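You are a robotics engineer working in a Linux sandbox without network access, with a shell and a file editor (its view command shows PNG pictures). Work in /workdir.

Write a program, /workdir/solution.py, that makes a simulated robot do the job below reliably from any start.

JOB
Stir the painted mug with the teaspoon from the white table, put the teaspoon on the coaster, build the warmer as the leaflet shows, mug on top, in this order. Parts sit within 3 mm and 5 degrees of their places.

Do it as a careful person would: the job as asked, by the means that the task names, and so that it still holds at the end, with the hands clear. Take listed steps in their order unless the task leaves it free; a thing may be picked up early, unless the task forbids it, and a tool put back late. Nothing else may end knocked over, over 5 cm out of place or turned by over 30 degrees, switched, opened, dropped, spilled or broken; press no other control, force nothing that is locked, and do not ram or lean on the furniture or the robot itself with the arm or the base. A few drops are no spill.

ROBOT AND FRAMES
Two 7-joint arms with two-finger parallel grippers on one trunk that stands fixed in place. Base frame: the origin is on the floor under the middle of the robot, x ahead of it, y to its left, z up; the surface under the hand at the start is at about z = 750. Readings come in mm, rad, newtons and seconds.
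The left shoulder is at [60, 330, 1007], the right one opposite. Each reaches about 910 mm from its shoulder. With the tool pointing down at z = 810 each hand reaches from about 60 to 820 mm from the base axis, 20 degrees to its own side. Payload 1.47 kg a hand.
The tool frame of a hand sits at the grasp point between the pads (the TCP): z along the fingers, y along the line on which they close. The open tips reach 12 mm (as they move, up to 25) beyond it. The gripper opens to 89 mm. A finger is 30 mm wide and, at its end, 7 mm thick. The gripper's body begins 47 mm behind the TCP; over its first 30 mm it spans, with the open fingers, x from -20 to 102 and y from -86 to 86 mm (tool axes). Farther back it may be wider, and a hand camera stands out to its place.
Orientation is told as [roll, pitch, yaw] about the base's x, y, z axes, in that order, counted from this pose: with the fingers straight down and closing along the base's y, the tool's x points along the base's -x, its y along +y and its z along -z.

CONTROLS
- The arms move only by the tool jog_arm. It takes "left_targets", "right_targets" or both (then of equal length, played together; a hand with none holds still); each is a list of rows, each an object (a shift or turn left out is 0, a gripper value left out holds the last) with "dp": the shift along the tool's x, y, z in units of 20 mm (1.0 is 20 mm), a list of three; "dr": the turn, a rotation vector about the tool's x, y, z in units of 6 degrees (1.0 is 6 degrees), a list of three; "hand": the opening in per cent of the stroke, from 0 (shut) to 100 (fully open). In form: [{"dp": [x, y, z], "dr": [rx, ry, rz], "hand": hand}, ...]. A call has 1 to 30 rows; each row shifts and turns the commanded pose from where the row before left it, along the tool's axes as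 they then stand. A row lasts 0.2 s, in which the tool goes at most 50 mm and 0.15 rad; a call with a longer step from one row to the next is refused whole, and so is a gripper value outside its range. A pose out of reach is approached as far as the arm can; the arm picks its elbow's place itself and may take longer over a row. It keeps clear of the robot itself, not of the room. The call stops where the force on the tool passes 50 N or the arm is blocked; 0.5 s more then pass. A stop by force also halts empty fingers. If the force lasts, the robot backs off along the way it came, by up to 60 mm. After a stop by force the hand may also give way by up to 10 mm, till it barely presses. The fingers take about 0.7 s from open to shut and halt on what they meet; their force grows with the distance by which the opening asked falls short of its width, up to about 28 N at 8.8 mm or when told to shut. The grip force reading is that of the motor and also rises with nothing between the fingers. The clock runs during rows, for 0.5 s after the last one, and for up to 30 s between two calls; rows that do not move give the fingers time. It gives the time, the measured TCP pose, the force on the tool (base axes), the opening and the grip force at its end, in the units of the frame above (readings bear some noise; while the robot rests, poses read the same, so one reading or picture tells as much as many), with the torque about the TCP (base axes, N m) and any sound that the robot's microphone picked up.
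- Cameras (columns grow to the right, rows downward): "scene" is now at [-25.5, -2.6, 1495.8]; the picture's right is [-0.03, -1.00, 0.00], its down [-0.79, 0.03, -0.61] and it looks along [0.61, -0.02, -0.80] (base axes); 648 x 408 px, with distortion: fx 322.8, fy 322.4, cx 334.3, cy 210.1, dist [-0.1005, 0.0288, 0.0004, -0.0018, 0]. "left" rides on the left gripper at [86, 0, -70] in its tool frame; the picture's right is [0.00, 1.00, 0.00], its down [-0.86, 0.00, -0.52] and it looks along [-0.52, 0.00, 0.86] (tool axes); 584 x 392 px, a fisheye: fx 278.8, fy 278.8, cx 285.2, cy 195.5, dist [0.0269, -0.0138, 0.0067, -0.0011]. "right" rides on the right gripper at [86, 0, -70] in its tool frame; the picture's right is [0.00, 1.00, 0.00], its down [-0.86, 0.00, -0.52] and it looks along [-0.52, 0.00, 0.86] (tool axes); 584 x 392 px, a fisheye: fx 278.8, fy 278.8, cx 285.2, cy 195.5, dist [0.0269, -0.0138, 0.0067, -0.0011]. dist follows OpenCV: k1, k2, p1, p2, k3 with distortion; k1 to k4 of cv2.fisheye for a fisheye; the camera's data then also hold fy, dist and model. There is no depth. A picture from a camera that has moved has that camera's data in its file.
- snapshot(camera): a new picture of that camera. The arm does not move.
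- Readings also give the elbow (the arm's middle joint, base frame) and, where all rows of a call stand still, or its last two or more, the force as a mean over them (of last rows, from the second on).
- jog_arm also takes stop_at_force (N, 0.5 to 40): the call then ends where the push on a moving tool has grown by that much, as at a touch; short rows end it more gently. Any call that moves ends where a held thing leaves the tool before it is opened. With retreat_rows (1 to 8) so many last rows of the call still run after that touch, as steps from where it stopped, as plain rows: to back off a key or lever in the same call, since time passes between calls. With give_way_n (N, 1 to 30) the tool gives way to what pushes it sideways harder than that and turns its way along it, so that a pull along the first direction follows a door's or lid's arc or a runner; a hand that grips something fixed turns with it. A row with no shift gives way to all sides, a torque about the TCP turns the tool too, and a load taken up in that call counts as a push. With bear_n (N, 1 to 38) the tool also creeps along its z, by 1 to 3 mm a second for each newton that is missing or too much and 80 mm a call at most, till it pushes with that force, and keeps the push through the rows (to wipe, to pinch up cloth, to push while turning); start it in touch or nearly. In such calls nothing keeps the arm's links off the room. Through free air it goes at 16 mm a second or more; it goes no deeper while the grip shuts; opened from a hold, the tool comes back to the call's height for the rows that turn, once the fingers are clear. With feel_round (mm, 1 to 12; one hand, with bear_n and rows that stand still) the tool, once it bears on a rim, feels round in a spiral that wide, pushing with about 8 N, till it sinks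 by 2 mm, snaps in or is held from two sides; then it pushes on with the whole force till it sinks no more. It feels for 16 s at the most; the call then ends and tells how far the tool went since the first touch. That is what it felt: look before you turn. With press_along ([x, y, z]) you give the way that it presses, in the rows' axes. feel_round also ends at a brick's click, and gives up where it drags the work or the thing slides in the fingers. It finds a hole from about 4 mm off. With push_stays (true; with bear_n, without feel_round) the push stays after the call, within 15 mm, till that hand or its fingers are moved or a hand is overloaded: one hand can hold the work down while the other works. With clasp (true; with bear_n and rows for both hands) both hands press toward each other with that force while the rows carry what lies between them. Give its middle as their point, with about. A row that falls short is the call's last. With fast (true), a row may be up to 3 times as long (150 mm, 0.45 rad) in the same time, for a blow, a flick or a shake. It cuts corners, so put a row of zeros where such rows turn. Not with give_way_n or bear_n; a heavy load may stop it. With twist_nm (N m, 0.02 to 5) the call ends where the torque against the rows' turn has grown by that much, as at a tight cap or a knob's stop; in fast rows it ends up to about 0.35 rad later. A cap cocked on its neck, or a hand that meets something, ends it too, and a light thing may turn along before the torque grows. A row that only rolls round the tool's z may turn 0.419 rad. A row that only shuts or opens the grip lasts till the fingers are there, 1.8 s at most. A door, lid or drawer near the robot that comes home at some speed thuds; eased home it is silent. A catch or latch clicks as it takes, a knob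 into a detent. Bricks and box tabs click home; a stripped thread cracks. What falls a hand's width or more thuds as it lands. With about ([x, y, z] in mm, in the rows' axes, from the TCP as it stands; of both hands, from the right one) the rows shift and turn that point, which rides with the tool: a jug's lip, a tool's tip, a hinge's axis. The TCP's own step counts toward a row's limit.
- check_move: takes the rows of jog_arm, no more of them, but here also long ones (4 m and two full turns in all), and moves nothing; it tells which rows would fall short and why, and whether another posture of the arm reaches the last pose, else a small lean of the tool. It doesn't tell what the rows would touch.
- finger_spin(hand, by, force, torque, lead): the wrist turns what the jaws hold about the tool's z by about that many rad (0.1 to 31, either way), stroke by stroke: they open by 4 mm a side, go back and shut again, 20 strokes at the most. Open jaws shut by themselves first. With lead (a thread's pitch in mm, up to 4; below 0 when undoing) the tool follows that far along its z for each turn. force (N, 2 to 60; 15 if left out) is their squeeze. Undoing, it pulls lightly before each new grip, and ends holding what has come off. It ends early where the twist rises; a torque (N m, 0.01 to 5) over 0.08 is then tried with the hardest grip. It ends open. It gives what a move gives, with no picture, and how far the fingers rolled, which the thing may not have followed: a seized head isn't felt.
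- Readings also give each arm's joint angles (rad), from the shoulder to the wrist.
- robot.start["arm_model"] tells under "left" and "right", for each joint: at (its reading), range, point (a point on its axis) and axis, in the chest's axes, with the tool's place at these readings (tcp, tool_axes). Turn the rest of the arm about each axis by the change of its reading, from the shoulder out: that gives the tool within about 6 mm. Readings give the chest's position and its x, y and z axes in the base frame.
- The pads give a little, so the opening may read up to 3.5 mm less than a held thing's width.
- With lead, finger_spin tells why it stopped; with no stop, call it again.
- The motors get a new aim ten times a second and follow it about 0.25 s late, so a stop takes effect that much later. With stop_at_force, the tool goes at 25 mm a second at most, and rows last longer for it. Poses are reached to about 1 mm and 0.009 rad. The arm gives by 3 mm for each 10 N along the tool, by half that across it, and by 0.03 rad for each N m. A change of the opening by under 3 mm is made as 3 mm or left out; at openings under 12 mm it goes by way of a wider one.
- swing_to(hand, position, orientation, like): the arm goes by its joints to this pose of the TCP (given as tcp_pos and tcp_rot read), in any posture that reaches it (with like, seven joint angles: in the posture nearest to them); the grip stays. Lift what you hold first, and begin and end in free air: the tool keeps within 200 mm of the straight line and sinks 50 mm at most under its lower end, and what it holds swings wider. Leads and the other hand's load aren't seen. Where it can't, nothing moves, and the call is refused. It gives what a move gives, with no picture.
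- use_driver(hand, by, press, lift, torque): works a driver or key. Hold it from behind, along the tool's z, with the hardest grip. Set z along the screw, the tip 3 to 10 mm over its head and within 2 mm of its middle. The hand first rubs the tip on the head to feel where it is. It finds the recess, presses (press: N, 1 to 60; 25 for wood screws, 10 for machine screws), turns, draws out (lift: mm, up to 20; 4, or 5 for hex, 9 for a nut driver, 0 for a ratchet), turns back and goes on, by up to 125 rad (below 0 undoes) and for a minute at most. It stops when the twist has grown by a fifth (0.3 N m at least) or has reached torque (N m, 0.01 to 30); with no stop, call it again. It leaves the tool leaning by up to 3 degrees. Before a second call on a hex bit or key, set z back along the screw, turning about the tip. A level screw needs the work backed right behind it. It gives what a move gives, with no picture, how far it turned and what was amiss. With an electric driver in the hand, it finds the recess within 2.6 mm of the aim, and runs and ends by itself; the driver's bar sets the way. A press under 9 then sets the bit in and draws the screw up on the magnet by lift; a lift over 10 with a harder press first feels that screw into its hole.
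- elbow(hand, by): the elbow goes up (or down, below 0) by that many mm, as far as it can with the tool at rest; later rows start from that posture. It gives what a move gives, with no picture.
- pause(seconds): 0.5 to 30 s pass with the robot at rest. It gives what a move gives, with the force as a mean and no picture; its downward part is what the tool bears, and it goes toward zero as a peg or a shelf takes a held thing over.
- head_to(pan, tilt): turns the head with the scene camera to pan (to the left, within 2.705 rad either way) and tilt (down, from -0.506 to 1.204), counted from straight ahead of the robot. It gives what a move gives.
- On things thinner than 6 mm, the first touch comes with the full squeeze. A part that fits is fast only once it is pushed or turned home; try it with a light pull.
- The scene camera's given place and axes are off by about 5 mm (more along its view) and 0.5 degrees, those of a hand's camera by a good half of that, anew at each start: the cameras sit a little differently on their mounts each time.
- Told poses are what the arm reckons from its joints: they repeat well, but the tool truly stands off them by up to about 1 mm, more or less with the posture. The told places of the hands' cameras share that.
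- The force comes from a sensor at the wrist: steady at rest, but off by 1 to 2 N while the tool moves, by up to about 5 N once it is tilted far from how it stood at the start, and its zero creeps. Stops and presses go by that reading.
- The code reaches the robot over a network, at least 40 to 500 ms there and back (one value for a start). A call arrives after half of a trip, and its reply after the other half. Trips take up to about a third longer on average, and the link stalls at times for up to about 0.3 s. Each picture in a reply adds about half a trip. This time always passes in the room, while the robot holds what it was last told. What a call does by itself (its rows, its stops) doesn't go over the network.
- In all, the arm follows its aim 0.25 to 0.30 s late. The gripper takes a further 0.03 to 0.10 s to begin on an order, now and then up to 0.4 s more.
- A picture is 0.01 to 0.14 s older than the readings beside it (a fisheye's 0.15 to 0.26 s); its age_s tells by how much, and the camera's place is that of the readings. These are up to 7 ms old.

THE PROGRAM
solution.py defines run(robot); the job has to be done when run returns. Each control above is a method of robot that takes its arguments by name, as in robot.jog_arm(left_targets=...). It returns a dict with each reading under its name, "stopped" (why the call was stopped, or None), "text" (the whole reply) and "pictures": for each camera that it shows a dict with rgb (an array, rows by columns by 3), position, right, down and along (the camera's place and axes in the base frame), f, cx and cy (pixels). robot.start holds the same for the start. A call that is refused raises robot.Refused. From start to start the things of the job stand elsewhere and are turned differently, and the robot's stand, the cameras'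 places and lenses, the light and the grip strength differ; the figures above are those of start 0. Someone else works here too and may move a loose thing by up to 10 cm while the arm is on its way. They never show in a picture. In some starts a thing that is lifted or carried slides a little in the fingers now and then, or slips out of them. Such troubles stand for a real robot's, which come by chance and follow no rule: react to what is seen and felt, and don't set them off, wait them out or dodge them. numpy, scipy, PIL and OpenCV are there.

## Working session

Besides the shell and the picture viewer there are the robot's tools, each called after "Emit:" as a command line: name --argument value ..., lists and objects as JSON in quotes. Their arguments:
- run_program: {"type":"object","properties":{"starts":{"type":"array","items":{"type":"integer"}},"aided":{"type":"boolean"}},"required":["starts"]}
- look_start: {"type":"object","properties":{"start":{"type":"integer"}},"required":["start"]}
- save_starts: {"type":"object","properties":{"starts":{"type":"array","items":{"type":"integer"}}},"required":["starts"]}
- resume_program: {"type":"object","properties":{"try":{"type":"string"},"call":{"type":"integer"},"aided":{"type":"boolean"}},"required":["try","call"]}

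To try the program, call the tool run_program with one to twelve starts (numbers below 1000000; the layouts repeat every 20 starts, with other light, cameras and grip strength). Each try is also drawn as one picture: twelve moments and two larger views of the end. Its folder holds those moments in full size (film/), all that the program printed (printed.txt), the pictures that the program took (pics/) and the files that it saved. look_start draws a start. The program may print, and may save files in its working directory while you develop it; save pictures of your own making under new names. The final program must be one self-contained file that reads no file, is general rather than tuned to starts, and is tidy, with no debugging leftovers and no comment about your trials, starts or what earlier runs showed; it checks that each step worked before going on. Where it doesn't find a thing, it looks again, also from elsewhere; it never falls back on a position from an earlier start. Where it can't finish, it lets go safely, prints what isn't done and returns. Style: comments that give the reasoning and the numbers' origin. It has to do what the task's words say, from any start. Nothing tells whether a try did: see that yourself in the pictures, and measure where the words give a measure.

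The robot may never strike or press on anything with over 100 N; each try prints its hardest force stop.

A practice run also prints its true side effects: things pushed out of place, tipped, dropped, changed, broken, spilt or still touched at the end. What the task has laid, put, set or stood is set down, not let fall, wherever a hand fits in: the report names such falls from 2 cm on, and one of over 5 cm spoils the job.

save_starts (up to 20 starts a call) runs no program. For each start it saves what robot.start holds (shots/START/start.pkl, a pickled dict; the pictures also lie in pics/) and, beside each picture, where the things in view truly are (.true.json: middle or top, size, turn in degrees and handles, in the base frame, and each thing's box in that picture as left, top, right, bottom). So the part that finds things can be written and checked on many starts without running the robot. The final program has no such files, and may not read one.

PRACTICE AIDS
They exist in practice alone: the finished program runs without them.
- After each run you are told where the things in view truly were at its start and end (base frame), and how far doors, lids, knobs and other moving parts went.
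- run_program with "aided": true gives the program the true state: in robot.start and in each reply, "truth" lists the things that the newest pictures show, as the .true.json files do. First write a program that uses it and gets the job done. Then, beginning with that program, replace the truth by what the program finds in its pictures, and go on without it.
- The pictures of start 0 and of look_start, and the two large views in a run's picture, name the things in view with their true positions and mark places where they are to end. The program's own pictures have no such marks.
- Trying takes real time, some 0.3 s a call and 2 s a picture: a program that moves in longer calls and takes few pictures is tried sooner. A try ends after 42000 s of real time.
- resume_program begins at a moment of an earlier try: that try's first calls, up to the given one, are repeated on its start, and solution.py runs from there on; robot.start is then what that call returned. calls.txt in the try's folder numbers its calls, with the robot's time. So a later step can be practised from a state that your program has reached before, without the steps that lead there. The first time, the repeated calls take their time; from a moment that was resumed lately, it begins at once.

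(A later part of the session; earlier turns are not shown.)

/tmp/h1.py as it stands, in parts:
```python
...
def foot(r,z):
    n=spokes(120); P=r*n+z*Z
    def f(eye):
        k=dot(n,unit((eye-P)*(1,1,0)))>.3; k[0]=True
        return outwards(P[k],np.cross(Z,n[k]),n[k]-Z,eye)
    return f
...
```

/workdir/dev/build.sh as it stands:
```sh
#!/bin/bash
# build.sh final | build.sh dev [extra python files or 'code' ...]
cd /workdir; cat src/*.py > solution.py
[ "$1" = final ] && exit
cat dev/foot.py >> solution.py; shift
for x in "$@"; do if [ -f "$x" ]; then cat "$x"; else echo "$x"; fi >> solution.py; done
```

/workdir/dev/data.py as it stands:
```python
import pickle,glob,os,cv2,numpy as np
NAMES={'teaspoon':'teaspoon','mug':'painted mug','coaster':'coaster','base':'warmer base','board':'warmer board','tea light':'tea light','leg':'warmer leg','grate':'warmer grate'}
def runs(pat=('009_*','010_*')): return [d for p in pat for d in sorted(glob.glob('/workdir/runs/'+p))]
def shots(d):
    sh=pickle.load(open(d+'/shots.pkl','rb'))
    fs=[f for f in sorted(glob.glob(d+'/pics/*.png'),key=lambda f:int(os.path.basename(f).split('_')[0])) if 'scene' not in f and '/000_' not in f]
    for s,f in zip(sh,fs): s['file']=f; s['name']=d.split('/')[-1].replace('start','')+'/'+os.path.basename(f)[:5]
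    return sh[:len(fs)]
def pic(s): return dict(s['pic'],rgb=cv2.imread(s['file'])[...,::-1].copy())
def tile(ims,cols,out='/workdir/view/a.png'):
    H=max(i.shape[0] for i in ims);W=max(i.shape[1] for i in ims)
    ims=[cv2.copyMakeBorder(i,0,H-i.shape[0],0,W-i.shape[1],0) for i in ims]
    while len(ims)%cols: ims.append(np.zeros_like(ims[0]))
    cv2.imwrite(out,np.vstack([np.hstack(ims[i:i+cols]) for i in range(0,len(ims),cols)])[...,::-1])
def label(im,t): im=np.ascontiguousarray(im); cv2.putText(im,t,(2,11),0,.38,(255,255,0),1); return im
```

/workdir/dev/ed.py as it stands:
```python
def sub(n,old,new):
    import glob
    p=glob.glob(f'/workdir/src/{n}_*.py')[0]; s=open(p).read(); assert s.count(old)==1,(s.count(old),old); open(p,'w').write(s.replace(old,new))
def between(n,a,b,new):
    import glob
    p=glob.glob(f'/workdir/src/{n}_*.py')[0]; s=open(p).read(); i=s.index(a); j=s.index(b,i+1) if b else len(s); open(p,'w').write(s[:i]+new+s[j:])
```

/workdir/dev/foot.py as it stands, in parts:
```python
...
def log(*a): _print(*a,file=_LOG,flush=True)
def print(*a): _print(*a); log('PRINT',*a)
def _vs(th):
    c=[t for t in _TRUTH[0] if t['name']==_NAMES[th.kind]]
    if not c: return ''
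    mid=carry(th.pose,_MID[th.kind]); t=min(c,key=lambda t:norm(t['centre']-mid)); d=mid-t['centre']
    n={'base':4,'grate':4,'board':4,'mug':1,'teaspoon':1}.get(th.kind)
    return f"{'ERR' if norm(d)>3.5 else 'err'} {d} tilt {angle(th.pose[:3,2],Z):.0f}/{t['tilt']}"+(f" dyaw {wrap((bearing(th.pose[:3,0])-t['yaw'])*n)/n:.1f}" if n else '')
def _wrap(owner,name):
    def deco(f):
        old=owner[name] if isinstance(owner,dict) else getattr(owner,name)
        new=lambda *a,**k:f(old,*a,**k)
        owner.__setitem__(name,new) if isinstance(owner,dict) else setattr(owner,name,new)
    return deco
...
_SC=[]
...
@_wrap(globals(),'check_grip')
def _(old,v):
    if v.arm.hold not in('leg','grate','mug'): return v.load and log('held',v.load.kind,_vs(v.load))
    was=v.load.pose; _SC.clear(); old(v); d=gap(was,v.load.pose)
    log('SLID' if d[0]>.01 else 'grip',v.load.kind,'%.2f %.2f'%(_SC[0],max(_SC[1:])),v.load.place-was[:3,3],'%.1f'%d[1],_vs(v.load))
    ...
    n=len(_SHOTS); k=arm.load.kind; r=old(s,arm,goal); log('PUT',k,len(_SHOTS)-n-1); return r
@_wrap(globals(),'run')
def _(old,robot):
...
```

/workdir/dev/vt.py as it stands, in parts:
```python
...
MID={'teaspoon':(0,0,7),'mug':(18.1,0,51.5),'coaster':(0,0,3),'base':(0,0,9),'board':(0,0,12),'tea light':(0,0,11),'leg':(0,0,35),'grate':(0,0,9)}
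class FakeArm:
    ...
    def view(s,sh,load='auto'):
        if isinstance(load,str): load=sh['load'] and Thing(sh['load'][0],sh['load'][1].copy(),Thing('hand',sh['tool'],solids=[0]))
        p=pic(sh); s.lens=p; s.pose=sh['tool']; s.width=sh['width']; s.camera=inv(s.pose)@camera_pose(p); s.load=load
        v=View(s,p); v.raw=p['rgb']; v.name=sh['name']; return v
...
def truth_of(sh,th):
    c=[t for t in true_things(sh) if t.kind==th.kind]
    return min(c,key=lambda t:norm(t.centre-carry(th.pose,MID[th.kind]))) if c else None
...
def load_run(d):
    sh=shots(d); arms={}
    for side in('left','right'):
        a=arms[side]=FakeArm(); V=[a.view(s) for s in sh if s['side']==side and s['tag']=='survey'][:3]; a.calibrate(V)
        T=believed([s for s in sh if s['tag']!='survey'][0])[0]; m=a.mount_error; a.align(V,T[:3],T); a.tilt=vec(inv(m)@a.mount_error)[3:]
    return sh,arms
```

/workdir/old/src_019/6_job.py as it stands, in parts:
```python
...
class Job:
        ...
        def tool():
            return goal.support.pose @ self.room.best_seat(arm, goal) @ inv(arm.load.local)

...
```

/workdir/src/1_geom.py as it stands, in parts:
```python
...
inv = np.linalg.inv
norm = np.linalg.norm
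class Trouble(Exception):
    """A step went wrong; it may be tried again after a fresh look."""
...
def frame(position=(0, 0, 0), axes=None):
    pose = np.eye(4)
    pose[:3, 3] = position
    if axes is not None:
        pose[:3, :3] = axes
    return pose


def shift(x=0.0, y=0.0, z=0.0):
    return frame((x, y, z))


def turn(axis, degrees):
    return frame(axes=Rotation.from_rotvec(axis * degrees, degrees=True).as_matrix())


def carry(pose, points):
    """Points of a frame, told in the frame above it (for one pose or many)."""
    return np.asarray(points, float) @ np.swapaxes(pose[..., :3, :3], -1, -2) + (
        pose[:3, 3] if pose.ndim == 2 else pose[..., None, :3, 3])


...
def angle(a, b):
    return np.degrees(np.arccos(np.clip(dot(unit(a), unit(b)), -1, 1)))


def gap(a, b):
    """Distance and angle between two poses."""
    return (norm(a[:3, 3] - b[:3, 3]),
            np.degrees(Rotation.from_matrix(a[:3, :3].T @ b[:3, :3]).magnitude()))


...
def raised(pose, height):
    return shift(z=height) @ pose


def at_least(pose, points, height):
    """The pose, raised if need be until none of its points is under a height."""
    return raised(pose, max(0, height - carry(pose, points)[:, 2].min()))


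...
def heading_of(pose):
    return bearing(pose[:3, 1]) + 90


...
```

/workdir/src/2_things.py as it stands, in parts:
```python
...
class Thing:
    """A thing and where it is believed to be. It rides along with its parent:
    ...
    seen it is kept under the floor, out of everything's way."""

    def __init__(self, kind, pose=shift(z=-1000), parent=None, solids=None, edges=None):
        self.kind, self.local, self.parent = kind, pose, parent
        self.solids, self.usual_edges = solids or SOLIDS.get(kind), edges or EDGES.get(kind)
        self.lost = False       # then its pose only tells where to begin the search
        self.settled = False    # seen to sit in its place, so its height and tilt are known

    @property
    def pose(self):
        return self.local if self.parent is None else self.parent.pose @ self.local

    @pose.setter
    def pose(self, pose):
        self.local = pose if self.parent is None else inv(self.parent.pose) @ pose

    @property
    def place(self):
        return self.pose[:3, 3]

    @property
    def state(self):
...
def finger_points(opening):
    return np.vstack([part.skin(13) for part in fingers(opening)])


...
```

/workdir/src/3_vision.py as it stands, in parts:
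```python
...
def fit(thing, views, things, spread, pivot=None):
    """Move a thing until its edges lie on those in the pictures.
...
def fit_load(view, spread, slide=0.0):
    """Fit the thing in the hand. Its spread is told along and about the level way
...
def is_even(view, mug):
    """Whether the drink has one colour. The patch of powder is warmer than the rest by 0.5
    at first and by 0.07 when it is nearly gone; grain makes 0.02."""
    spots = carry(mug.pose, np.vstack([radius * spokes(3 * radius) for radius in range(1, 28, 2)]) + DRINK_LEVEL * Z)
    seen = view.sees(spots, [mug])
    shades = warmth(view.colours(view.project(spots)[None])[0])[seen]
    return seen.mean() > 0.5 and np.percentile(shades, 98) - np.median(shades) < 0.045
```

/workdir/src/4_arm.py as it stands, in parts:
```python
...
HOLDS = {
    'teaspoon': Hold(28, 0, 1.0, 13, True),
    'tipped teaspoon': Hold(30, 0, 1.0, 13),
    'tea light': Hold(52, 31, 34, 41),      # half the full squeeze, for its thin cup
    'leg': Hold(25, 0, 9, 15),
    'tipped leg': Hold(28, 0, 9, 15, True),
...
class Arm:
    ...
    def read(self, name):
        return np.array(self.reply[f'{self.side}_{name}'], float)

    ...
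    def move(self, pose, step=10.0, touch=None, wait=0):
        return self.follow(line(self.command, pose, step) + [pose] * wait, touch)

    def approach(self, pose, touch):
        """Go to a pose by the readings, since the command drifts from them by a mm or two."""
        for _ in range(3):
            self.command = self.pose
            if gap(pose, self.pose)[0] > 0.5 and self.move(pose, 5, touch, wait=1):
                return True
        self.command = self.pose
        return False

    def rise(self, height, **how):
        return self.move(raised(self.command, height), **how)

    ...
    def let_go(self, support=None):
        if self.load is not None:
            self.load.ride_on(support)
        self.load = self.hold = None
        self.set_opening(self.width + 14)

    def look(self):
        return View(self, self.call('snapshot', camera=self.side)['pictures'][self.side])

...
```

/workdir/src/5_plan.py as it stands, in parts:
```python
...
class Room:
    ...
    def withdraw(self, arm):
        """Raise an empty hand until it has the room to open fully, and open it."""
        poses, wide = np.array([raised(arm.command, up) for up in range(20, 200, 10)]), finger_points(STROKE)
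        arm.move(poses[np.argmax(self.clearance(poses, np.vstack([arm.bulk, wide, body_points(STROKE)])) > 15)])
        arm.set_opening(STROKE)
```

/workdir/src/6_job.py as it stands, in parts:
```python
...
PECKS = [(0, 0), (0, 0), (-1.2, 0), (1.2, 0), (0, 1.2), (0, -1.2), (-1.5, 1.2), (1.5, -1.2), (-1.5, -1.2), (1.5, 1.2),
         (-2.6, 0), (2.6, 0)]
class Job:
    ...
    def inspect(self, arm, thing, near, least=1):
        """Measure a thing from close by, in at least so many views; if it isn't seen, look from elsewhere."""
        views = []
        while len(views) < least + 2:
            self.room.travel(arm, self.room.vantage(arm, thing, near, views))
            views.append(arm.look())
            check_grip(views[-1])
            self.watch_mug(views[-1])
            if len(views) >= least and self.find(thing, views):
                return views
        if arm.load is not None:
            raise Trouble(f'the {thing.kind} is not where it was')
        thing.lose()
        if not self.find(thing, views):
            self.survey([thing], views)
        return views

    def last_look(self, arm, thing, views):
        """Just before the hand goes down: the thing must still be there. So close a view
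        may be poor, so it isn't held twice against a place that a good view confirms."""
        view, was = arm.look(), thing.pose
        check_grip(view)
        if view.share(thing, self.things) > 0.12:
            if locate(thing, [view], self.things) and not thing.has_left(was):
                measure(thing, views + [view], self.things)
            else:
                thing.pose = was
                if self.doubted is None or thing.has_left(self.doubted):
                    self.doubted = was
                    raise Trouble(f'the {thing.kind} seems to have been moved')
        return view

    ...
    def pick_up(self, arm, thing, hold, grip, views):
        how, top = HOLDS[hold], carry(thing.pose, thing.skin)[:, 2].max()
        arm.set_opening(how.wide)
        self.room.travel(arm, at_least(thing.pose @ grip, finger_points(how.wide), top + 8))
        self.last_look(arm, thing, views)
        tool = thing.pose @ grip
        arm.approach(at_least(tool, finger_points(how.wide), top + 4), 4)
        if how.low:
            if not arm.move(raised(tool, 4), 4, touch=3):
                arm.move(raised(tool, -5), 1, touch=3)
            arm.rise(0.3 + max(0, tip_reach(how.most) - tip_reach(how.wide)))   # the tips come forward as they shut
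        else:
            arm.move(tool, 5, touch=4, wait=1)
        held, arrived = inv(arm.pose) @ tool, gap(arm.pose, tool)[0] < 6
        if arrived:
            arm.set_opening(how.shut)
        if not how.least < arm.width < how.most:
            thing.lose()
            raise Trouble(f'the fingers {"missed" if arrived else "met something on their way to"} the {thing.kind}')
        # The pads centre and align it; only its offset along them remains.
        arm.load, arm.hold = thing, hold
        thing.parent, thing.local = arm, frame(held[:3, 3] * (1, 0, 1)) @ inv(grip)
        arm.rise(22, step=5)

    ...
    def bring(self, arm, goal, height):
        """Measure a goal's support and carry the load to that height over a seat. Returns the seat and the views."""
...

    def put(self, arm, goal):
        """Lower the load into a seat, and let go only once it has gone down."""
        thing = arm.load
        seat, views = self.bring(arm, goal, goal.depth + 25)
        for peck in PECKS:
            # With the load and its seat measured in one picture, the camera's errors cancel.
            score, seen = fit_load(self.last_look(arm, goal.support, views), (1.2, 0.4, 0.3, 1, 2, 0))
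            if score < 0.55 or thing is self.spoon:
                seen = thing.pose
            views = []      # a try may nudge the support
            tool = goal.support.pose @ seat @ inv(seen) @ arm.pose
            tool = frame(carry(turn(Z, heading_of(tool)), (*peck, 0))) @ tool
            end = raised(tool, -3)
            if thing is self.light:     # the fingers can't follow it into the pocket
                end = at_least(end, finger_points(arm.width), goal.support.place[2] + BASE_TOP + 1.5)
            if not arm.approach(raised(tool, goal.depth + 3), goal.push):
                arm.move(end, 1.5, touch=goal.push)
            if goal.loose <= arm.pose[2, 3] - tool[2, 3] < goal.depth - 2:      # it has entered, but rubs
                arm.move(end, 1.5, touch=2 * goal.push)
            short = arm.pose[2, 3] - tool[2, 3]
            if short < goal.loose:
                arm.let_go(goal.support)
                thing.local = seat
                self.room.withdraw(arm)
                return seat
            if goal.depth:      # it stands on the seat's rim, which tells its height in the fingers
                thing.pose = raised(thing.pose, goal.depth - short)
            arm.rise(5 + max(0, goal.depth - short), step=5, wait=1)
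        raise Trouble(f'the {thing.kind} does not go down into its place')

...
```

```bash
cd /workdir; dev/L 021 132 | sed 's/ j \[[^]]*\]//; s/ \. \([0-9]*\) [0-9]* [0-9.]* / \1 /' | grep -v ' snap ' > /tmp/a.txt; n=$(grep -n '^ 258 ' /tmp/a.txt | cut -d: -f1); head -$n /tmp/a.txt | tail -78 | grep -v ' l 2 ' | sed 's/first [0-9.]* best //' | cut -c1-120
```

```text
 195 l 1 [588.9 -113. 810.4] h -44 t 12 F [-0.3 -0.1 0.1] w 25.5
 196 l 6 [588.4 -111.9 867.1] h -44 t 12 F [-0.2 -0.4 -0.2] w 25.5
 197 l 1 [588.5 -112. 867.] h -44 t 12 F [0. -0.2 -0.2] w 88.8
PUT leg 1
 199 l 7 [528.7 -54.7 925.3] h -44 t 0 F [0. -0.2 0.] w 88.8
 202 l 18 [447.8 -154.9 822.1] h 16 t 48 F [0. -0.4 0.1] w 88.8
LOC base 0.88 share 0.50 [632.5 -71.4 750.] moved 0.5 0.2 err [-0.5 -1.4 0.] tilt 0/0 dyaw -0.2
LOC leg 0.80 share 0.73 [589.4 -115.6 754.4] moved 0.9 0.0 err [-0.6 -1.6 0.4] tilt 0/0
PLAN leg base left 0 0
 205 l 18 [495.2 260.3 929.4] h 0 t 0 F [0. -0.4 0.1] w 88.8
LOC board 0.82 share 0.73 [630. 253.3 751.] moved 0.7 0.2 err [0. -1.7 1.] tilt 0/0 dyaw -0.1
LOC leg 0.86 share 1.00 [581.9 259.3 759.] moved 0.2 0.0 err [-0.1 -1.7 1.] tilt 0/0
 207 l 1 [495.1 260.1 929.3] h 0 t 0 F [0. -0.4 0.1] w 24.9
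 209 l 7 [580. 259.6 861.4] h 0 t 0 F [-0.2 -0.4 0.] w 24.9
LOC leg 0.61 share 0.72 [582.3 259.2 759.] moved 0.5 0.0 err [0.3 -1.8 1.] tilt 0/0
 213 l 10 [581.8 258.7 812.7] h 0 t 0 F [-0.2 -0.6 0.3] w 24.9
 214 l 1 [582. 258.8 812.7] h 0 t 0 F [-0.3 -0.2 0.1] w 12.0
 215 l 5 [581.9 258.4 834.9] h 0 t 0 F [-0.2 -0.4 -0.7] w 12.0
 217 l 24 [582.6 -45.5 868.] h -29 t 12 F [0.1 -0.3 -0.4] w 12.0
grip leg 0.44 0.35 [-0. 0. -0.] 0.0 err [-0.8 -0.6 0.5] tilt 12/12
LOC base 0.95 share 0.51 [632.8 -71.9 750.8] moved 0.9 0.1 err [-0.2 -1.9 0.8] tilt 0/0 dyaw -0.3
 220 l 5 [588.3 -29.4 848.4] h -29 t 0 F [-0.1 -0.1 -0.5] w 12.0
grip leg 0.42 0.35 [0. -0. 0.] 0.0 err [-0.5 -0.6 1.5] tilt 0/0
LOC base 0.98 share 0.45 [633. -72.1 750.9] moved 0.4 0.1 err [0. -2.1 0.9] tilt 0/0 dyaw -0.3
aim 0.50 [4.3 0.4 0.] 3.0
 222 l 6 [589.4 -30.1 825.7] h -29 t 0 F [-0.2 -0.4 -0.5] w 12.0
 225 l 14 [589. -29.8 822.4] h -29 t 0 F [-0.2 0.2 -0.4] w 12.0 @7 touch
 226 l 3 [588.9 -30.1 828.1] h -29 t 0 F [0.2 -0.3 -0.5] w 12.0
grip leg 0.63 0.65 [0. 0. 0.] 0.0 err [-0.9 -0.3 1.7] tilt 0/1
LOC base 0.98 share 0.39 [632.8 -72. 750.7] moved 0.3 0.0 err [-0.2 -2. 0.7] tilt 0/0 dyaw -0.3
aim 0.65 [0.2 -0.5 -0.1] 1.5
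 231 l 14 [588.4 -28. 821.1] h -29 t 2 F [-0.1 0.1 -0.5] w 12.0 @8 touch
 232 l 3 [588.1 -28.1 827.5] h -29 t 2 F [0.1 -0.2 -0.6] w 12.0
grip leg 0.59 0.64 [0. -0. 0.] 0.0 err [-1.3 -0.4 2.2] tilt 2/1
LOC base 0.97 share 0.39 [632.9 -72. 750.9] moved 0.3 0.0 err [-0.1 -2. 0.9] tilt 0/0 dyaw -0.3
aim 0.66 [0.7 -0.5 -0.3] 2.1
 235 l 14 [587. -27.8 822.8] h -29 t 2 F [0.1 -0.2 0.1] w 12.0 @7 touch
SLID leg 0.34 0.54 [-1.7 0.6 -2.3] 1.4 err [-1.5 -0.6 -1.4] tilt 0/2
LOC base 0.97 share 0.38 [633. -72.2 750.9] moved 0.2 0.0 err [-0. -2.2 0.9] tilt 0/0 dyaw -0.3
aim 0.64 [-0.8 -0.5 0.] 0.8
 238 l 3 [590.8 -29.9 828.1] h -29 t 2 F [-0.2 -0.2 -0.6] w 12.0
 239 l 14 [591.2 -29.8 822.8] h -29 t 2 F [-0.2 -0.1 0.1] w 12.0 @9 touch
 240 l 11 [594.2 -31.6 822.5] h -29 t 3 F [0.1 -0.4 -0.5] w 12.0 @11 touch
 241 l 3 [594.2 -31.7 830.] h -29 t 3 F [-0.1 -0.5 -0.5] w 12.0
grip leg 0.26 0.37 [0. -0. 0.] 0.0 err [-1.7 -0. 0.4] tilt 2/8
LOC base 0.98 share 0.35 [633.1 -72.1 750.9] moved 0.1 0.1 err [0.1 -2.1 0.9] tilt 0/0 dyaw -0.4
aim 0.45 [-4.2 -0.1 -0.] 4.3
 243 l 3 [590.3 -27.8 825.4] h -29 t 1 F [0.1 -0.2 -0.5] w 12.0
 245 l 14 [592.1 -29.8 820.9] h -29 t 1 F [0.4 -0.6 0.] w 12.0 @8 touch
 246 l 3 [590.8 -28.8 827.7] h -29 t 1 F [-0.2 -0.3 -0.4] w 12.0
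grip leg 0.16 0.36 [-0. 0. -0.] 0.0 err [-1.6 -0.9 2.7] tilt 0/11
LOC base 0.98 share 0.38 [633. -72.1 750.7] moved 0.2 0.0 err [0. -2.1 0.7] tilt 0/0 dyaw -0.4
aim 0.20 [0.7 0.3 -0.] 0.3
 249 l 14 [590. -30.7 821.7] h -29 t 1 F [0.3 -0.4 0.2] w 12.0 @8 touch
grip leg 0.21 0.33 [0. 0. 0.] 0.0 err [-1.6 0.2 1.5] tilt 0/11
LOC base 0.97 share 0.38 [633.1 -72. 750.8] moved 0.1 0.0 err [0.1 -2. 0.8] tilt 0/0 dyaw -0.4
aim 0.34 [-4.4 -0.1 0.2] 3.0
 253 l 14 [589.8 -28.8 821.5] h -30 t 1 F [0.1 -0.7 -0.1] w 12.0 @8 touch
 254 l 3 [589.5 -28.2 827.3] h -30 t 1 F [0.1 -0.2 -0.6] w 12.0
grip leg 0.17 0.34 [-0. 0. 0.] 0.0 err [-1.9 -0.3 1.6] tilt 0/12
LOC base 0.98 share 0.38 [633.1 -72.2 751.] moved 0.2 0.1 err [0.1 -2.2 1.] tilt 0/0 dyaw -0.4
aim 0.19 [1.1 -0. 0.] 1.0
```

```bash
cd /workdir && cat > /tmp/s5.py <<'EOF'
exec(open('/workdir/dev/vt.py').read())
for d in runs(['016_*','020_*','021_*']):
    out=[]
    for s in shots(d):
        if s['load'] and s['load'][0]=='teaspoon' and 'last_look' in s['tag']:
            th=Thing('teaspoon',s['tool']@s['load'][1]); t=truth_of(s,th)
            if t: out.append(f"{'stir' if 'stir' in s['tag'] else 'lay'} w{s['width']:.1f} {(s['tool'][:3,:3].T@(t.centre-carry(th.pose,MID['teaspoon']))).round(0)} {angle(th.pose[:3,2],Z):.0f}/{t.tilt}")
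    print(d[-3:],' | '.join(out))
EOF
python3 /tmp/s5.py
```

```text
100 stir w8.0 [ 3. -1.  2.] 80/82 | stir w7.6 [-4. -0. -2.] 80/83 | stir w7.6 [-5.  0. -2.] 80/83 | lay w7.2 [-9.  0. -4.] 0/4
101 stir w7.9 [-3. -0.  2.] 80/82 | stir w7.9 [-2. -1.  1.] 80/81 | stir w7.9 [-2. -1.  1.] 80/81 | lay w7.9 [-1. -0. -2.] 0/4
102 stir w8.1 [ 3. -0.  3.] 80/82 | stir w8.1 [2. 0. 2.] 80/82 | stir w8.1 [3. 0. 3.] 80/82 | lay w8.1 [ 1. -1.  3.] 0/3
103 stir w8.0 [0. 0. 3.] 80/82 | stir w8.0 [0. 0. 2.] 80/82 | stir w8.0 [ 0. -0.  3.] 80/82 | lay w8.0 [ 1. -0.  2.] 0/2
104 stir w7.9 [-1.  0.  3.] 80/83 | stir w7.7 [-4.  0.  2.] 80/83 | stir w7.7 [-4.  0.  2.] 80/83 | lay w7.7 [-8. -0.  1.] 0/7
105 
106 stir w7.9 [ 1. -0.  1.] 80/78 | stir w7.9 [ 0. -0.  1.] 80/78 | stir w7.9 [ 0. -0. -0.] 80/78 | lay w7.9 [1. 1. 1.] 0/2
107 stir w8.4 [-1. -0.  0.] 80/81 | stir w8.4 [-1. -0.  0.] 80/81 | stir w8.4 [-2.  0.  1.] 80/81 | lay w8.4 [-1. -0. -0.] 0/2
108 stir w8.2 [ 0. -0.  3.] 80/82 | stir w8.2 [0. 0. 3.] 80/82 | stir w8.2 [-1. -0.  3.] 80/82 | lay w8.2 [-0.  0.  3.] 0/3
109 stir w8.1 [-1. -1.  3.] 80/85 | stir w7.5 [-6. -1.  1.] 80/84 | stir w7.5 [-5. -1.  1.] 80/85 | lay w7.5 [-6. -0.  2.] 0/6
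112 stir w7.9 [-2. -1. -2.] 80/79 | stir w7.9 [-2. -0. -1.] 80/79 | stir w7.9 [-2. -0. -2.] 80/79 | lay w7.9 [-2. -0. -2.] 0/2
114 stir w7.9 [0. 0. 3.] 80/81 | stir w7.9 [-0.  0.  3.] 80/81 | stir w7.9 [ 1. -0.  4.] 80/81 | lay w7.9 [ 0. -0.  3.] 0/2
119 stir w9.7 [3. 1. 3.] 80/80 | lay w8.4 [-1. -0.  0.] 0/2
120 stir w8.7 [-12.   0.  -2.] 80/91 | lay w8.7 [-12.   1.  -1.] 0/16 | lay w2.5 [ 2. -2.  4.] 0/91
121 stir w9.4 [-12.   0.  12.] 90/108 | lay w9.4 [-5. -1.  6.] 0/10
122 stir w9.4 [-6. -0. -5.] 90/91 | lay w9.4 [-6. -0. -5.] 0/2 | lay w8.3 [ 2. -0.  6.] 0/2
123 stir w9.1 [-5. -1.  1.] 80/82 | lay w9.1 [-6. -1.  1.] 0/3
124 stir w7.9 [1. 0. 3.] 80/83 | lay w7.9 [-1.  1.  2.] 0/3
125 stir w8.9 [-14.  -0.   3.] 80/91 | lay w8.9 [-14.  -0.   2.] 1/11 | lay w8.1 [ 2. -0.  5.] 0/7
126 stir w9.2 [-5.  1. -3.] 90/93 | lay w9.2 [-5. -0. -3.] 0/8
127 stir w8.6 [-1. -1.  1.] 80/80 | lay w8.6 [-1. -0.  1.] 0/0
128 stir w8.1 [-0.  0.  1.] 80/79 | lay w8.1 [1. 1. 2.] 0/2
129 stir w8.0 [ 2. -0.  1.] 80/82 | lay w8.0 [2. 0. 1.] 0/2
130 stir w8.1 [ 1.  2. -1.] 80/82 | lay w8.1 [ 1. -0. -1.] 1/18 | lay w2.8 [ 0.  3. -2.] 0/91
131 stir w8.3 [ 0. -0.  3.] 80/81 | lay w8.0 [-0. -0.  5.] 0/5
132 stir w8.1 [-0.  0.  5.] 80/82 | lay w8.1 [-1.  0.  3.] 0/3
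133 stir w8.0 [-2. -0.  1.] 80/80 | lay w8.0 [-3. -0.  2.] 0/1
134 stir w7.9 [0. 1. 2.] 80/82 | lay w7.9 [-0. -0.  3.] 0/2
135 stir w8.4 [ 0. -1.  4.] 80/82 | lay w8.1 [ 1. -0.  8.] 0/11
136 stir w8.1 [-1. -1. -1.] 80/80 | lay w8.1 [ 0. -1. -1.] 0/13
137 stir w8.0 [-1.  0.  2.] 80/80 | lay w8.0 [-1.  0.  1.] 0/1
138 stir w8.1 [-2. -0. -1.] 80/80 | lay w8.1 [-2.  0.  0.] 0/1
```

```bash
cd /workdir; cat > /tmp/ed3.py <<'EOF'
exec(open('/workdir/dev/ed.py').read())
between(3,"def fit_load(","def is_even(",'''def fit_load(view, spread, slip=np.eye(4)):
    """Fit the thing in the hand, supposing a slip. That and the spread are told along and about
    the level way ahead, the line on which the fingers close, and the vertical, at the pads."""
    thing, was = view.load, view.load.pose
    pads = frame(carry(view.tool, 12 * Z)) @ turn(Z, heading_of(view.tool))
    thing.pose = pads @ slip @ inv(pads) @ was
    score = fit(thing, [view], [], spread, pads)
    fitted, thing.pose = thing.pose, was
    return score, fitted


# What is carried may slide down in the fingers; what is pushed against something swings between them.
SLIDES = [shift(z=-down) for down in (-3, *range(3, 24, 2))]
SWINGS = [turn(Y, way * degrees) for degrees in range(2, 25, 2) for way in (1, -1)]


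def check_grip(view, slips):
    """See whether the load has slipped in one of these ways. The spoon and the
    tea light show that too badly, and are out of the fingers before it matters."""
    if view.load is not None and view.load.state in ('leg', 'grate', 'mug'):
        fits = [fit_load(view, (0.4, 0.3, 0.7, 0.6, 0.8, 0.2), slip) for slip in [np.eye(4)] + slips]
        score, pose = max(fits, key=lambda pair: pair[0])
        if score > max(fits[0][0] + 0.08, 0.5):
            view.load.pose = pose


''')
EOF
python3 /tmp/ed3.py; cat > /tmp/n2.py <<'EOF'
exec(open('/workdir/dev/vt.py').read())
n=0
for d in runs(['016_*','020_*','021_*']):
    sh,arms=load_run(d)
    for i,s in enumerate(sh):
        if s['tag']=='survey' or 'last_look' not in s['tag'] or not s['load'] or s['load'][0] not in('leg','grate'): continue
        again='last_look' in sh[i-1]['tag']
        if not again and sys.argv[1:]!=['all']: continue
        v=arms[s['side']].view(s); t=truth_of(s,v.load); was=v.load.pose; n+=1
        F=[fit_load(v,(0.4,0.3,0.7,0.6,0.8,0.2),x) for x in [np.eye(4)]+SWINGS]; k=np.argmax([f[0] for f in F])
        check_grip(v,SWINGS); ch=gap(was,v.load.pose)[1]; e=abs(angle(v.load.pose[:3,2],Z)-t.tilt)
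        if ch>.1 or e>2.5: print(d[-12:],i,v.load.kind,'again' if again else 'first','tool',round(90-angle(v.tool[:3,0],Z)),'was %.0f now %.0f best %.0f true %d'%(angle(was[:3,2],Z),angle(v.load.pose[:3,2],Z),angle(F[k][1][:3,2],Z),t.tilt),'%.2f %.2f'%(F[0][0],F[k][0]))
print(n)
EOF
python3 /tmp/n2.py all; for r in runs/02[01]_*; do grep -h '^PUT leg' $r/log.txt; done | sort | uniq -c
```

```text
016_start102 56 leg again tool -1 was 0 now 2 best 2 true 1 0.49 0.64
016_start102 57 leg again tool 0 was 0 now 2 best 2 true 1 0.42 0.57
016_start107 34 leg again tool 24 was 0 now 1 best 1 true 0 0.52 0.72
016_start114 42 leg again tool 35 was 0 now 2 best 2 true 2 0.52 0.74
016_start114 43 leg again tool 32 was 0 now 0 best 4 true 4 0.54 0.55
016_start114 44 leg again tool 29 was 0 now 0 best 0 true 8 0.56 0.56
016_start114 45 leg again tool 28 was 0 now 0 best 0 true 9 0.56 0.56
016_start114 46 leg again tool 25 was 0 now 0 best 2 true 12 0.52 0.53
016_start114 47 leg again tool 23 was 0 now 0 best 2 true 14 0.53 0.58
016_start114 48 leg again tool 19 was 0 now 6 best 6 true 18 0.40 0.59
020_start121 91 leg first tool 69 was 0 now 5 best 5 true 4 0.52 0.71
020_start121 92 leg again tool 65 was 4 now 1 best 1 true 0 0.49 0.86
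020_start122 66 leg first tool 54 was 0 now 0 best 2 true 3 0.59 0.67
020_start124 41 leg again tool 69 was 0 now 4 best 4 true 1 0.26 0.56
020_start125 60 leg first tool -30 was 0 now 0 best 6 true 3 0.46 0.51
020_start125 61 leg again tool -30 was 0 now 0 best 1 true 4 0.54 0.54
020_start125 90 leg first tool 69 was 0 now 0 best 0 true 3 0.58 0.58
021_start132 44 leg again tool 2 was 2 now 2 best 2 true 2 0.43 0.63
021_start132 45 leg again tool 3 was 2 now 8 best 8 true 8 0.27 0.68
021_start132 46 leg again tool 1 was 0 now 7 best 7 true 11 0.13 0.54
021_start132 47 leg again tool 1 was 0 now 11 best 11 true 11 0.16 0.58
021_start132 48 leg again tool 1 was 0 now 0 best 9 true 12 0.16 0.49
021_start132 56 leg first tool 0 was 0 now 8 best 8 true 8 0.20 0.63
021_start132 57 leg again tool 0 was 0 now 0 best 4 true 14 0.32 0.39
021_start132 58 leg again tool 0 was 0 now 15 best 15 true 15 0.29 0.59
021_start132 59 leg again tool 0 was 0 now 0 best 8 true 15 0.36 0.42
021_start132 60 leg again tool 0 was 0 now 0 best 10 true 16 0.27 0.43
021_start132 61 leg again tool 0 was 0 now 0 best 10 true 16 0.27 0.44
021_start132 62 leg again tool 0 was 0 now 0 best 16 true 17 0.27 0.49
021_start132 63 leg again tool 0 was 0 now 16 best 16 true 17 0.24 0.61
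021_start132 64 leg again tool 0 was 0 now 0 best 18 true 19 0.22 0.49
021_start132 65 leg again tool 0 was 0 now 16 best 16 true 19 0.22 0.59
021_start132 66 leg again tool 0 was 0 now 18 best 18 true 20 0.21 0.56
021_start136 52 leg again tool -41 was 1 now 1 best 6 true 4 0.59 0.63
237
     61 PUT leg 1
      1 PUT leg 11
      1 PUT leg 12
      9 PUT leg 2
      3 PUT leg 3
      2 PUT leg 4
      1 PUT leg 8
```

```bash
cd /workdir && cat > /tmp/ed4.py <<'EOF'
exec(open('/workdir/dev/ed.py').read())
sub(6,"            check_grip(views[-1])\n","            check_grip(views[-1], SLIDES)\n")
sub(6,"""        view, was = arm.look(), thing.pose
        check_grip(view)
""","""        view, was = arm.look(), thing.pose
""")
between(6,"    def put(self, arm, goal):","    def place(self",'''    def take_aim(self, arm, goal, seat, views, slips):
        """The tool's pose that seats its load. With both measured in one picture, the camera's errors cancel."""
        view = self.last_look(arm, goal.support, views)
        check_grip(view, slips)
        score, seen = fit_load(view, (1, 0.4, 1, 0.3, 1, 1) if arm.load is self.mug else (1.2, 0.4, 0.3, 1, 2, 0))
        if score < 0.55 or arm.load is self.spoon:
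            seen = arm.load.pose
        return goal.support.pose @ seat @ inv(seen) @ arm.pose

    def lower(self, arm, goal, tool):
        """Go down to a pose, or as far as the load lets the hand. Returns by how much it is short."""
        end = raised(tool, -3)
        if goal.support in goal.near_hand:      # the tips stay off it
            end = at_least(end, finger_points(arm.width), goal.support.top + 1.5)
        if not arm.approach(raised(tool, goal.depth + 3), goal.push):
            arm.move(end, 1.5, touch=goal.push)
        if goal.loose <= arm.miss(tool)[2] < goal.depth - 3:        # it has entered, but rubs
            arm.move(end, 1.5, touch=2 * goal.push)
        return arm.miss(tool)[2]

    def put(self, arm, goal):
        """Lower the load into a seat, and let go only once it has gone down."""
        thing = arm.load
        seat, views = self.bring(arm, goal, goal.depth + 25)
        for tries, peck in enumerate(PECKS):
            # A try may nudge the support, which dates the earlier views, and it tells the load's height better than they do.
            tool = self.take_aim(arm, goal, seat, *(([], SWINGS) if tries else (views, SWINGS + SLIDES)))
            if goal.depth:
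                tool = frame(carry(turn(Z, heading_of(tool)), (*peck, 0))) @ tool
            short = self.lower(arm, goal, tool)
            astray = thing is self.mug and norm(arm.miss(tool)[:2]) > 0.7 + 0.15 * tries     # nothing guides the mug
            if short < goal.loose and not astray:
                arm.let_go(goal.support)
                thing.local = seat
                self.room.withdraw(arm)
                return seat
            thing.pose = raised(thing.pose, goal.depth - short)
            arm.rise(5 + max(0, goal.depth - short), step=5, wait=1)
        raise Trouble(f'the {thing.kind} does not go down into its place')

''')
sub(6,"""        how, top = HOLDS[hold], carry(thing.pose, thing.skin)[:, 2].max()
""","""        how, top = HOLDS[hold], thing.top
""")
sub(2,"""    @property
    def state(self):""","""    @property
    def top(self):
        return carry(self.pose, self.skin)[:, 2].max()

    @property
    def state(self):""")
sub(4,'''    def approach(self, pose, touch):''','''    def miss(self, pose):
        """How far the load's foot, or else the TCP, is from where it would be with the tool at a pose."""
        return ((self.pose - pose) @ (np.eye(4) if self.load is None else self.load.local))[:3, 3]

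    def approach(self, pose, touch):''')
sub(4,"if gap(pose, self.pose)[0] > 0.5 and self.move(pose, 5, touch, wait=1):","if norm(self.miss(pose)) > 0.5 and self.move(pose, 5, touch, wait=1):")
EOF
python3 /tmp/ed4.py && python3 - <<'EOF'
p='/workdir/dev/foot.py'; s=open(p).read()
s=s.replace("""def _(old,v):
    if v.arm.hold not in('leg','grate','mug'): return v.load and log('held',v.load.kind,_vs(v.load))
    was=v.load.pose; _SC.clear(); old(v);""","""def _(old,v,slips):
    if not v.load or v.load.state not in('leg','grate','mug'): return v.load and log('held',v.load.kind,_vs(v.load))
    was=v.load.pose; _SC.clear(); old(v,slips);""")
s=s.replace("""@_wrap(globals(),'run')""","""@_wrap(Job,'lower')
def _(old,s,arm,goal,tool): r=old(s,arm,goal,tool); log('DOWN',arm.load.kind,arm.miss(tool)); return r
@_wrap(globals(),'run')""")
open(p,'w').write(s)
EOF
sed -i "s/not in('leg','grate'): continue/not in('mug',): continue/" /tmp/n2.py; time python3 /tmp/n2.py all; cat dev/dry.py
```

```text
51
# dry run with a fake robot and true poses: planning only
import sys,pickle,json,glob,os,time
os.chdir('/tmp')
for f in sorted(glob.glob('/workdir/src/*.py')): exec(compile(open(f).read(),f,'exec'))
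np.set_printoptions(precision=1,suppress=True,linewidth=200)
NAMES={'teaspoon':'teaspoon','mug':'painted mug','coaster':'coaster','base':'warmer base','board':'warmer board','tea light':'tea light'}
def true_pose(kind,t):
    c=np.array(t['centre']);yaw=t['yaw']+(90 if kind in('grate','board') else 0)
    return frame(c-Z*t['size'][2]/2)@turn(Z,yaw)@shift(-18.5 if kind=='mug' else 0)
class Fake:
    class Refused(Exception): pass
    def __init__(s,n):
        s.start=pickle.load(open(f'/workdir/shots/{n}/start.pkl','rb')); s.r=dict(s.start); s.t=0; s.notes=[]
        s.truth={}
        for f in glob.glob(f'/workdir/shots/{n}/**/*.true.json',recursive=True):
            j=json.load(open(f))
            for t in (j if isinstance(j,list) else j['things']): s.truth[t['name']]=t
    def pose(s,side): return frame(s.r[side+'_tcp_pos'],Rotation.from_euler('xyz',s.r[side+'_tcp_rot']).as_matrix()@FINGERS_DOWN)
    def walk(s,k):
        side='left' if 'left_targets' in k else 'right'; P=s.pose(side); out=[]
        for r in k[side+'_targets']: P=P@frame(np.array(r['dp'])*20)@turn(np.array(r['dr']),6); out.append(P)
        return side,out,k[side+'_targets']
    def jog_arm(s,**k):
        side,out,rows=s.walk(k); P=out[-1]; assert len(rows)<=30 and all(norm(r['dp'])<2.5 and norm(r['dr'])<1.43 for r in rows)
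        s.r[side+'_tcp_pos']=P[:3,3]; s.r[side+'_tcp_rot']=Rotation.from_matrix(P[:3,:3]@FINGERS_DOWN).as_euler('xyz'); s.t+=.2*len(rows)+.8
        if 'hand' in rows[0]:
            w=rows[0]['hand']*.89; f=sys._getframe(4)
            if f.f_code.co_name=='pick_up' and abs(w-f.f_locals['how'].shut)<.1: w={'teaspoon':8,'tea light':37.4,'leg':12,'grate':3,'mug':80}[f.f_locals['thing'].kind]+58*('ends' in f.f_locals['hold'])
            s.r[side+'_width']=w
        return dict(s.r,stopped=None)
    def check_move(s,**k):
        side,out,_=s.walk(k); c=J.arms[side=='right'].posture(np.array(out))[1].max()
        if c>PROHIBITIVE: s.notes.append('x')
        if c>PROHIBITIVE and os.environ.get('V'):
            a=J.arms[side=='right']; cs=a.posture(np.array(out))[1]; d=lambda P:f"{P[:3,3].round()} h{wrap(heading_of(P)):.0f} t{90-angle(P[:3,0],Z):.0f}"
            o=over; L=[]; globals()['over']=lambda v,e,l:(L.append(round(float(v[0]))),o(v,e,l))[1]; a.posture(out[cs.argmax()][None]); globals()['over']=o
            print(side,a.load and a.load.kind,d(a.pose),'->',d(out[-1]),'| worst',d(out[cs.argmax()]),'j6,span,j5,j7,wx',[L[i] for i in(0,1,3,5,6)])
        return {'text':'fall short' if c>PROHIBITIVE else ''}
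    def swing_to(s,hand,position,orientation,like=None):
        s.notes.append('SWING'); s.r[hand+'_tcp_pos']=position; s.r[hand+'_tcp_rot']=orientation; return dict(s.r)
    def snapshot(s,camera):
        a=J.arms[camera=='right']; C=a.pose@a.camera; s.t+=.4
        return {'pictures':{camera:dict(a.lens,position=C[:3,3],right=C[:3,0],down=C[:3,1],along=C[:3,2])}}
def locate(th,views,things,guesses=()):
    if th.place[2]<0: th.pose=true_pose(th.kind,R.truth[NAMES[th.kind]])
    elif sys._getframe(2).f_code.co_name!='find': R.notes.append('%s%d'%(th.kind[:3] if th.kind!='tea light' else 'lig',10*views[-1].share(th,things)))
    return True
likely_legs=likely_poses=lambda *a:[]; check_grip=measure=lambda *a:1; fit_load=lambda *a:(0,0); is_even=lambda v,m:R.notes.append("E%d"%(10*v.sees(carry(m.pose,np.vstack([r*spokes(3*r) for r in range(1,28,2)])+75*Z)).mean())) or True; Arm.calibrate=lambda *a:0
_i=Job.__init__
def init(s,r):
    global J; J=s; _i(s,r)
Job.__init__=init
Arm.is_wound=False
if os.environ.get('DROP'):
    rng=np.random.default_rng(int(os.environ['DROP'])); _p=Job.pick_up; _l=locate
    def locate(th,*a):
        if getattr(th,'fall',None) is not None: th.pose,th.fall=th.fall,None
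        n=len(R.notes); _l(th,*a); del R.notes[n:]; return True
    def pick_up(s,arm,th,hold,grip,views):
        _p(s,arm,th,hold,grip,views)
        if hasattr(th,'fall'): R.notes.append('%s:%s%.0f'%(''.join(w[0] for w in hold.split()),arm.side[0],90-angle(arm.pose[:3,0],Z)))
        if th.kind in('leg','teaspoon') and not hasattr(th,'fall'):
            R.notes.append('|')
            while True:
                if th.kind=='teaspoon': P=s.mug.pose@turn(Z,rng.uniform(0,360))@shift(36,0,MUG_RIM)@turn(Y,90+26)@shift(39,0,-2); break
                p=th.place+(s.base.place-th.place)*rng.uniform(0,.7)+rng.normal(size=3)*40
                P=at_rest(th,frame(p)@turn(Z,rng.uniform(0,360))@turn(Y,90)@shift(z=-35),s.things); pts=carry(P,SOLIDS['leg'][0].skin(5))
                if pts[:,2].max()<TABLE+25 and s.room.beyond(pts).max()<0 and min(o.distance(pts).min() for o in s.things if o is not th)>-1: break
            th.fall=P; R.r[arm.side+'_width']=0; arm.rise(1)
    Job.pick_up=pick_up; _pr=print
    def print(*a):
        if 'trying again' not in a[0]: _pr(*[str(x)[:70] for x in a])
    _ps=Job.persist
    def persist(s,step):
        try: _ps(s,step)
        except Trouble as e:
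            R.notes.append('FAIL(%s)'%str(e)[:22])
            if not hasattr(step,'args'): raise
            th,g,_=step.args; pickle.dump([(t.kind,t.pose,t is th) for t in s.things],open(f'/tmp/fail_{n}_{len(R.notes)}.pkl','wb')); th.parent=g.support; th.local=g.seats[0]
            for a in s.arms: a.load=a.hold=None
    Job.persist=persist
for n in sys.argv[1:]:
    R=Fake(n); t0=time.time()
    if 'warmer board' not in R.truth: g=R.truth['warmer grate']; R.truth['warmer board']=dict(centre=carry(true_pose('grate',g),(-45,0,-4)),yaw=g['yaw'],size=[0,0,24])
    if not all(v in R.truth for v in NAMES.values()): print(n,'truth lacks',[v for v in NAMES.values() if v not in R.truth]); continue
    run(R); print(n,'sim %.0f cpu %.0f'%(R.t,time.time()-t0),*R.notes)
real	1m1.850s
user	2m0.440s
sys	0m0.583s
```

```bash
cd /workdir && cat > /tmp/ed5.py <<'EOF'
exec(open('/workdir/dev/ed.py').read())
sub(6,"""            thing.pose = raised(thing.pose, goal.depth - short)
""","""            if goal.depth or short < goal.loose:        # it stands on the seat's rim, or on a seat that has none
                thing.pose = raised(thing.pose, goal.depth - short)
""")
EOF
python3 /tmp/ed5.py; sed -i 's/Arm.calibrate=lambda \*a:0/Arm.calibrate=Arm.align=lambda *a:0/' dev/dry.py; time python3 dev/dry.py 3 | cut -c1-400; dev/build.sh dev; python3 -c "import ast;ast.parse(open('solution.py').read())"
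```

```text
3 sim 474 cpu 18 mug8 bas10 coa10 boa0 lig0 tea10 tea10 tea10 mug10 mug10 mug3 mug10 mug10 E10 coa10 coa6 tea10 mug8 lig10 lig10 bas9 bas7 mug7 mug10 lig10 leg7 leg7 mug10 bas8 bas2 mug7 mug10 leg7 mug9 leg7 leg6 bas7 bas4 mug8 mug9 leg7 leg10 leg7 bas5 bas5 mug10 leg7 mug9 leg10 leg6 mug7 bas5 bas3 mug9 leg10 mug10 gra10 gra9 bas4 bas1 mug10 mug10 gra9 mug10 mug10 mug10 gra8 gra2 mug10
real	0m18.240s
user	0m17.292s
sys	0m1.113s
```

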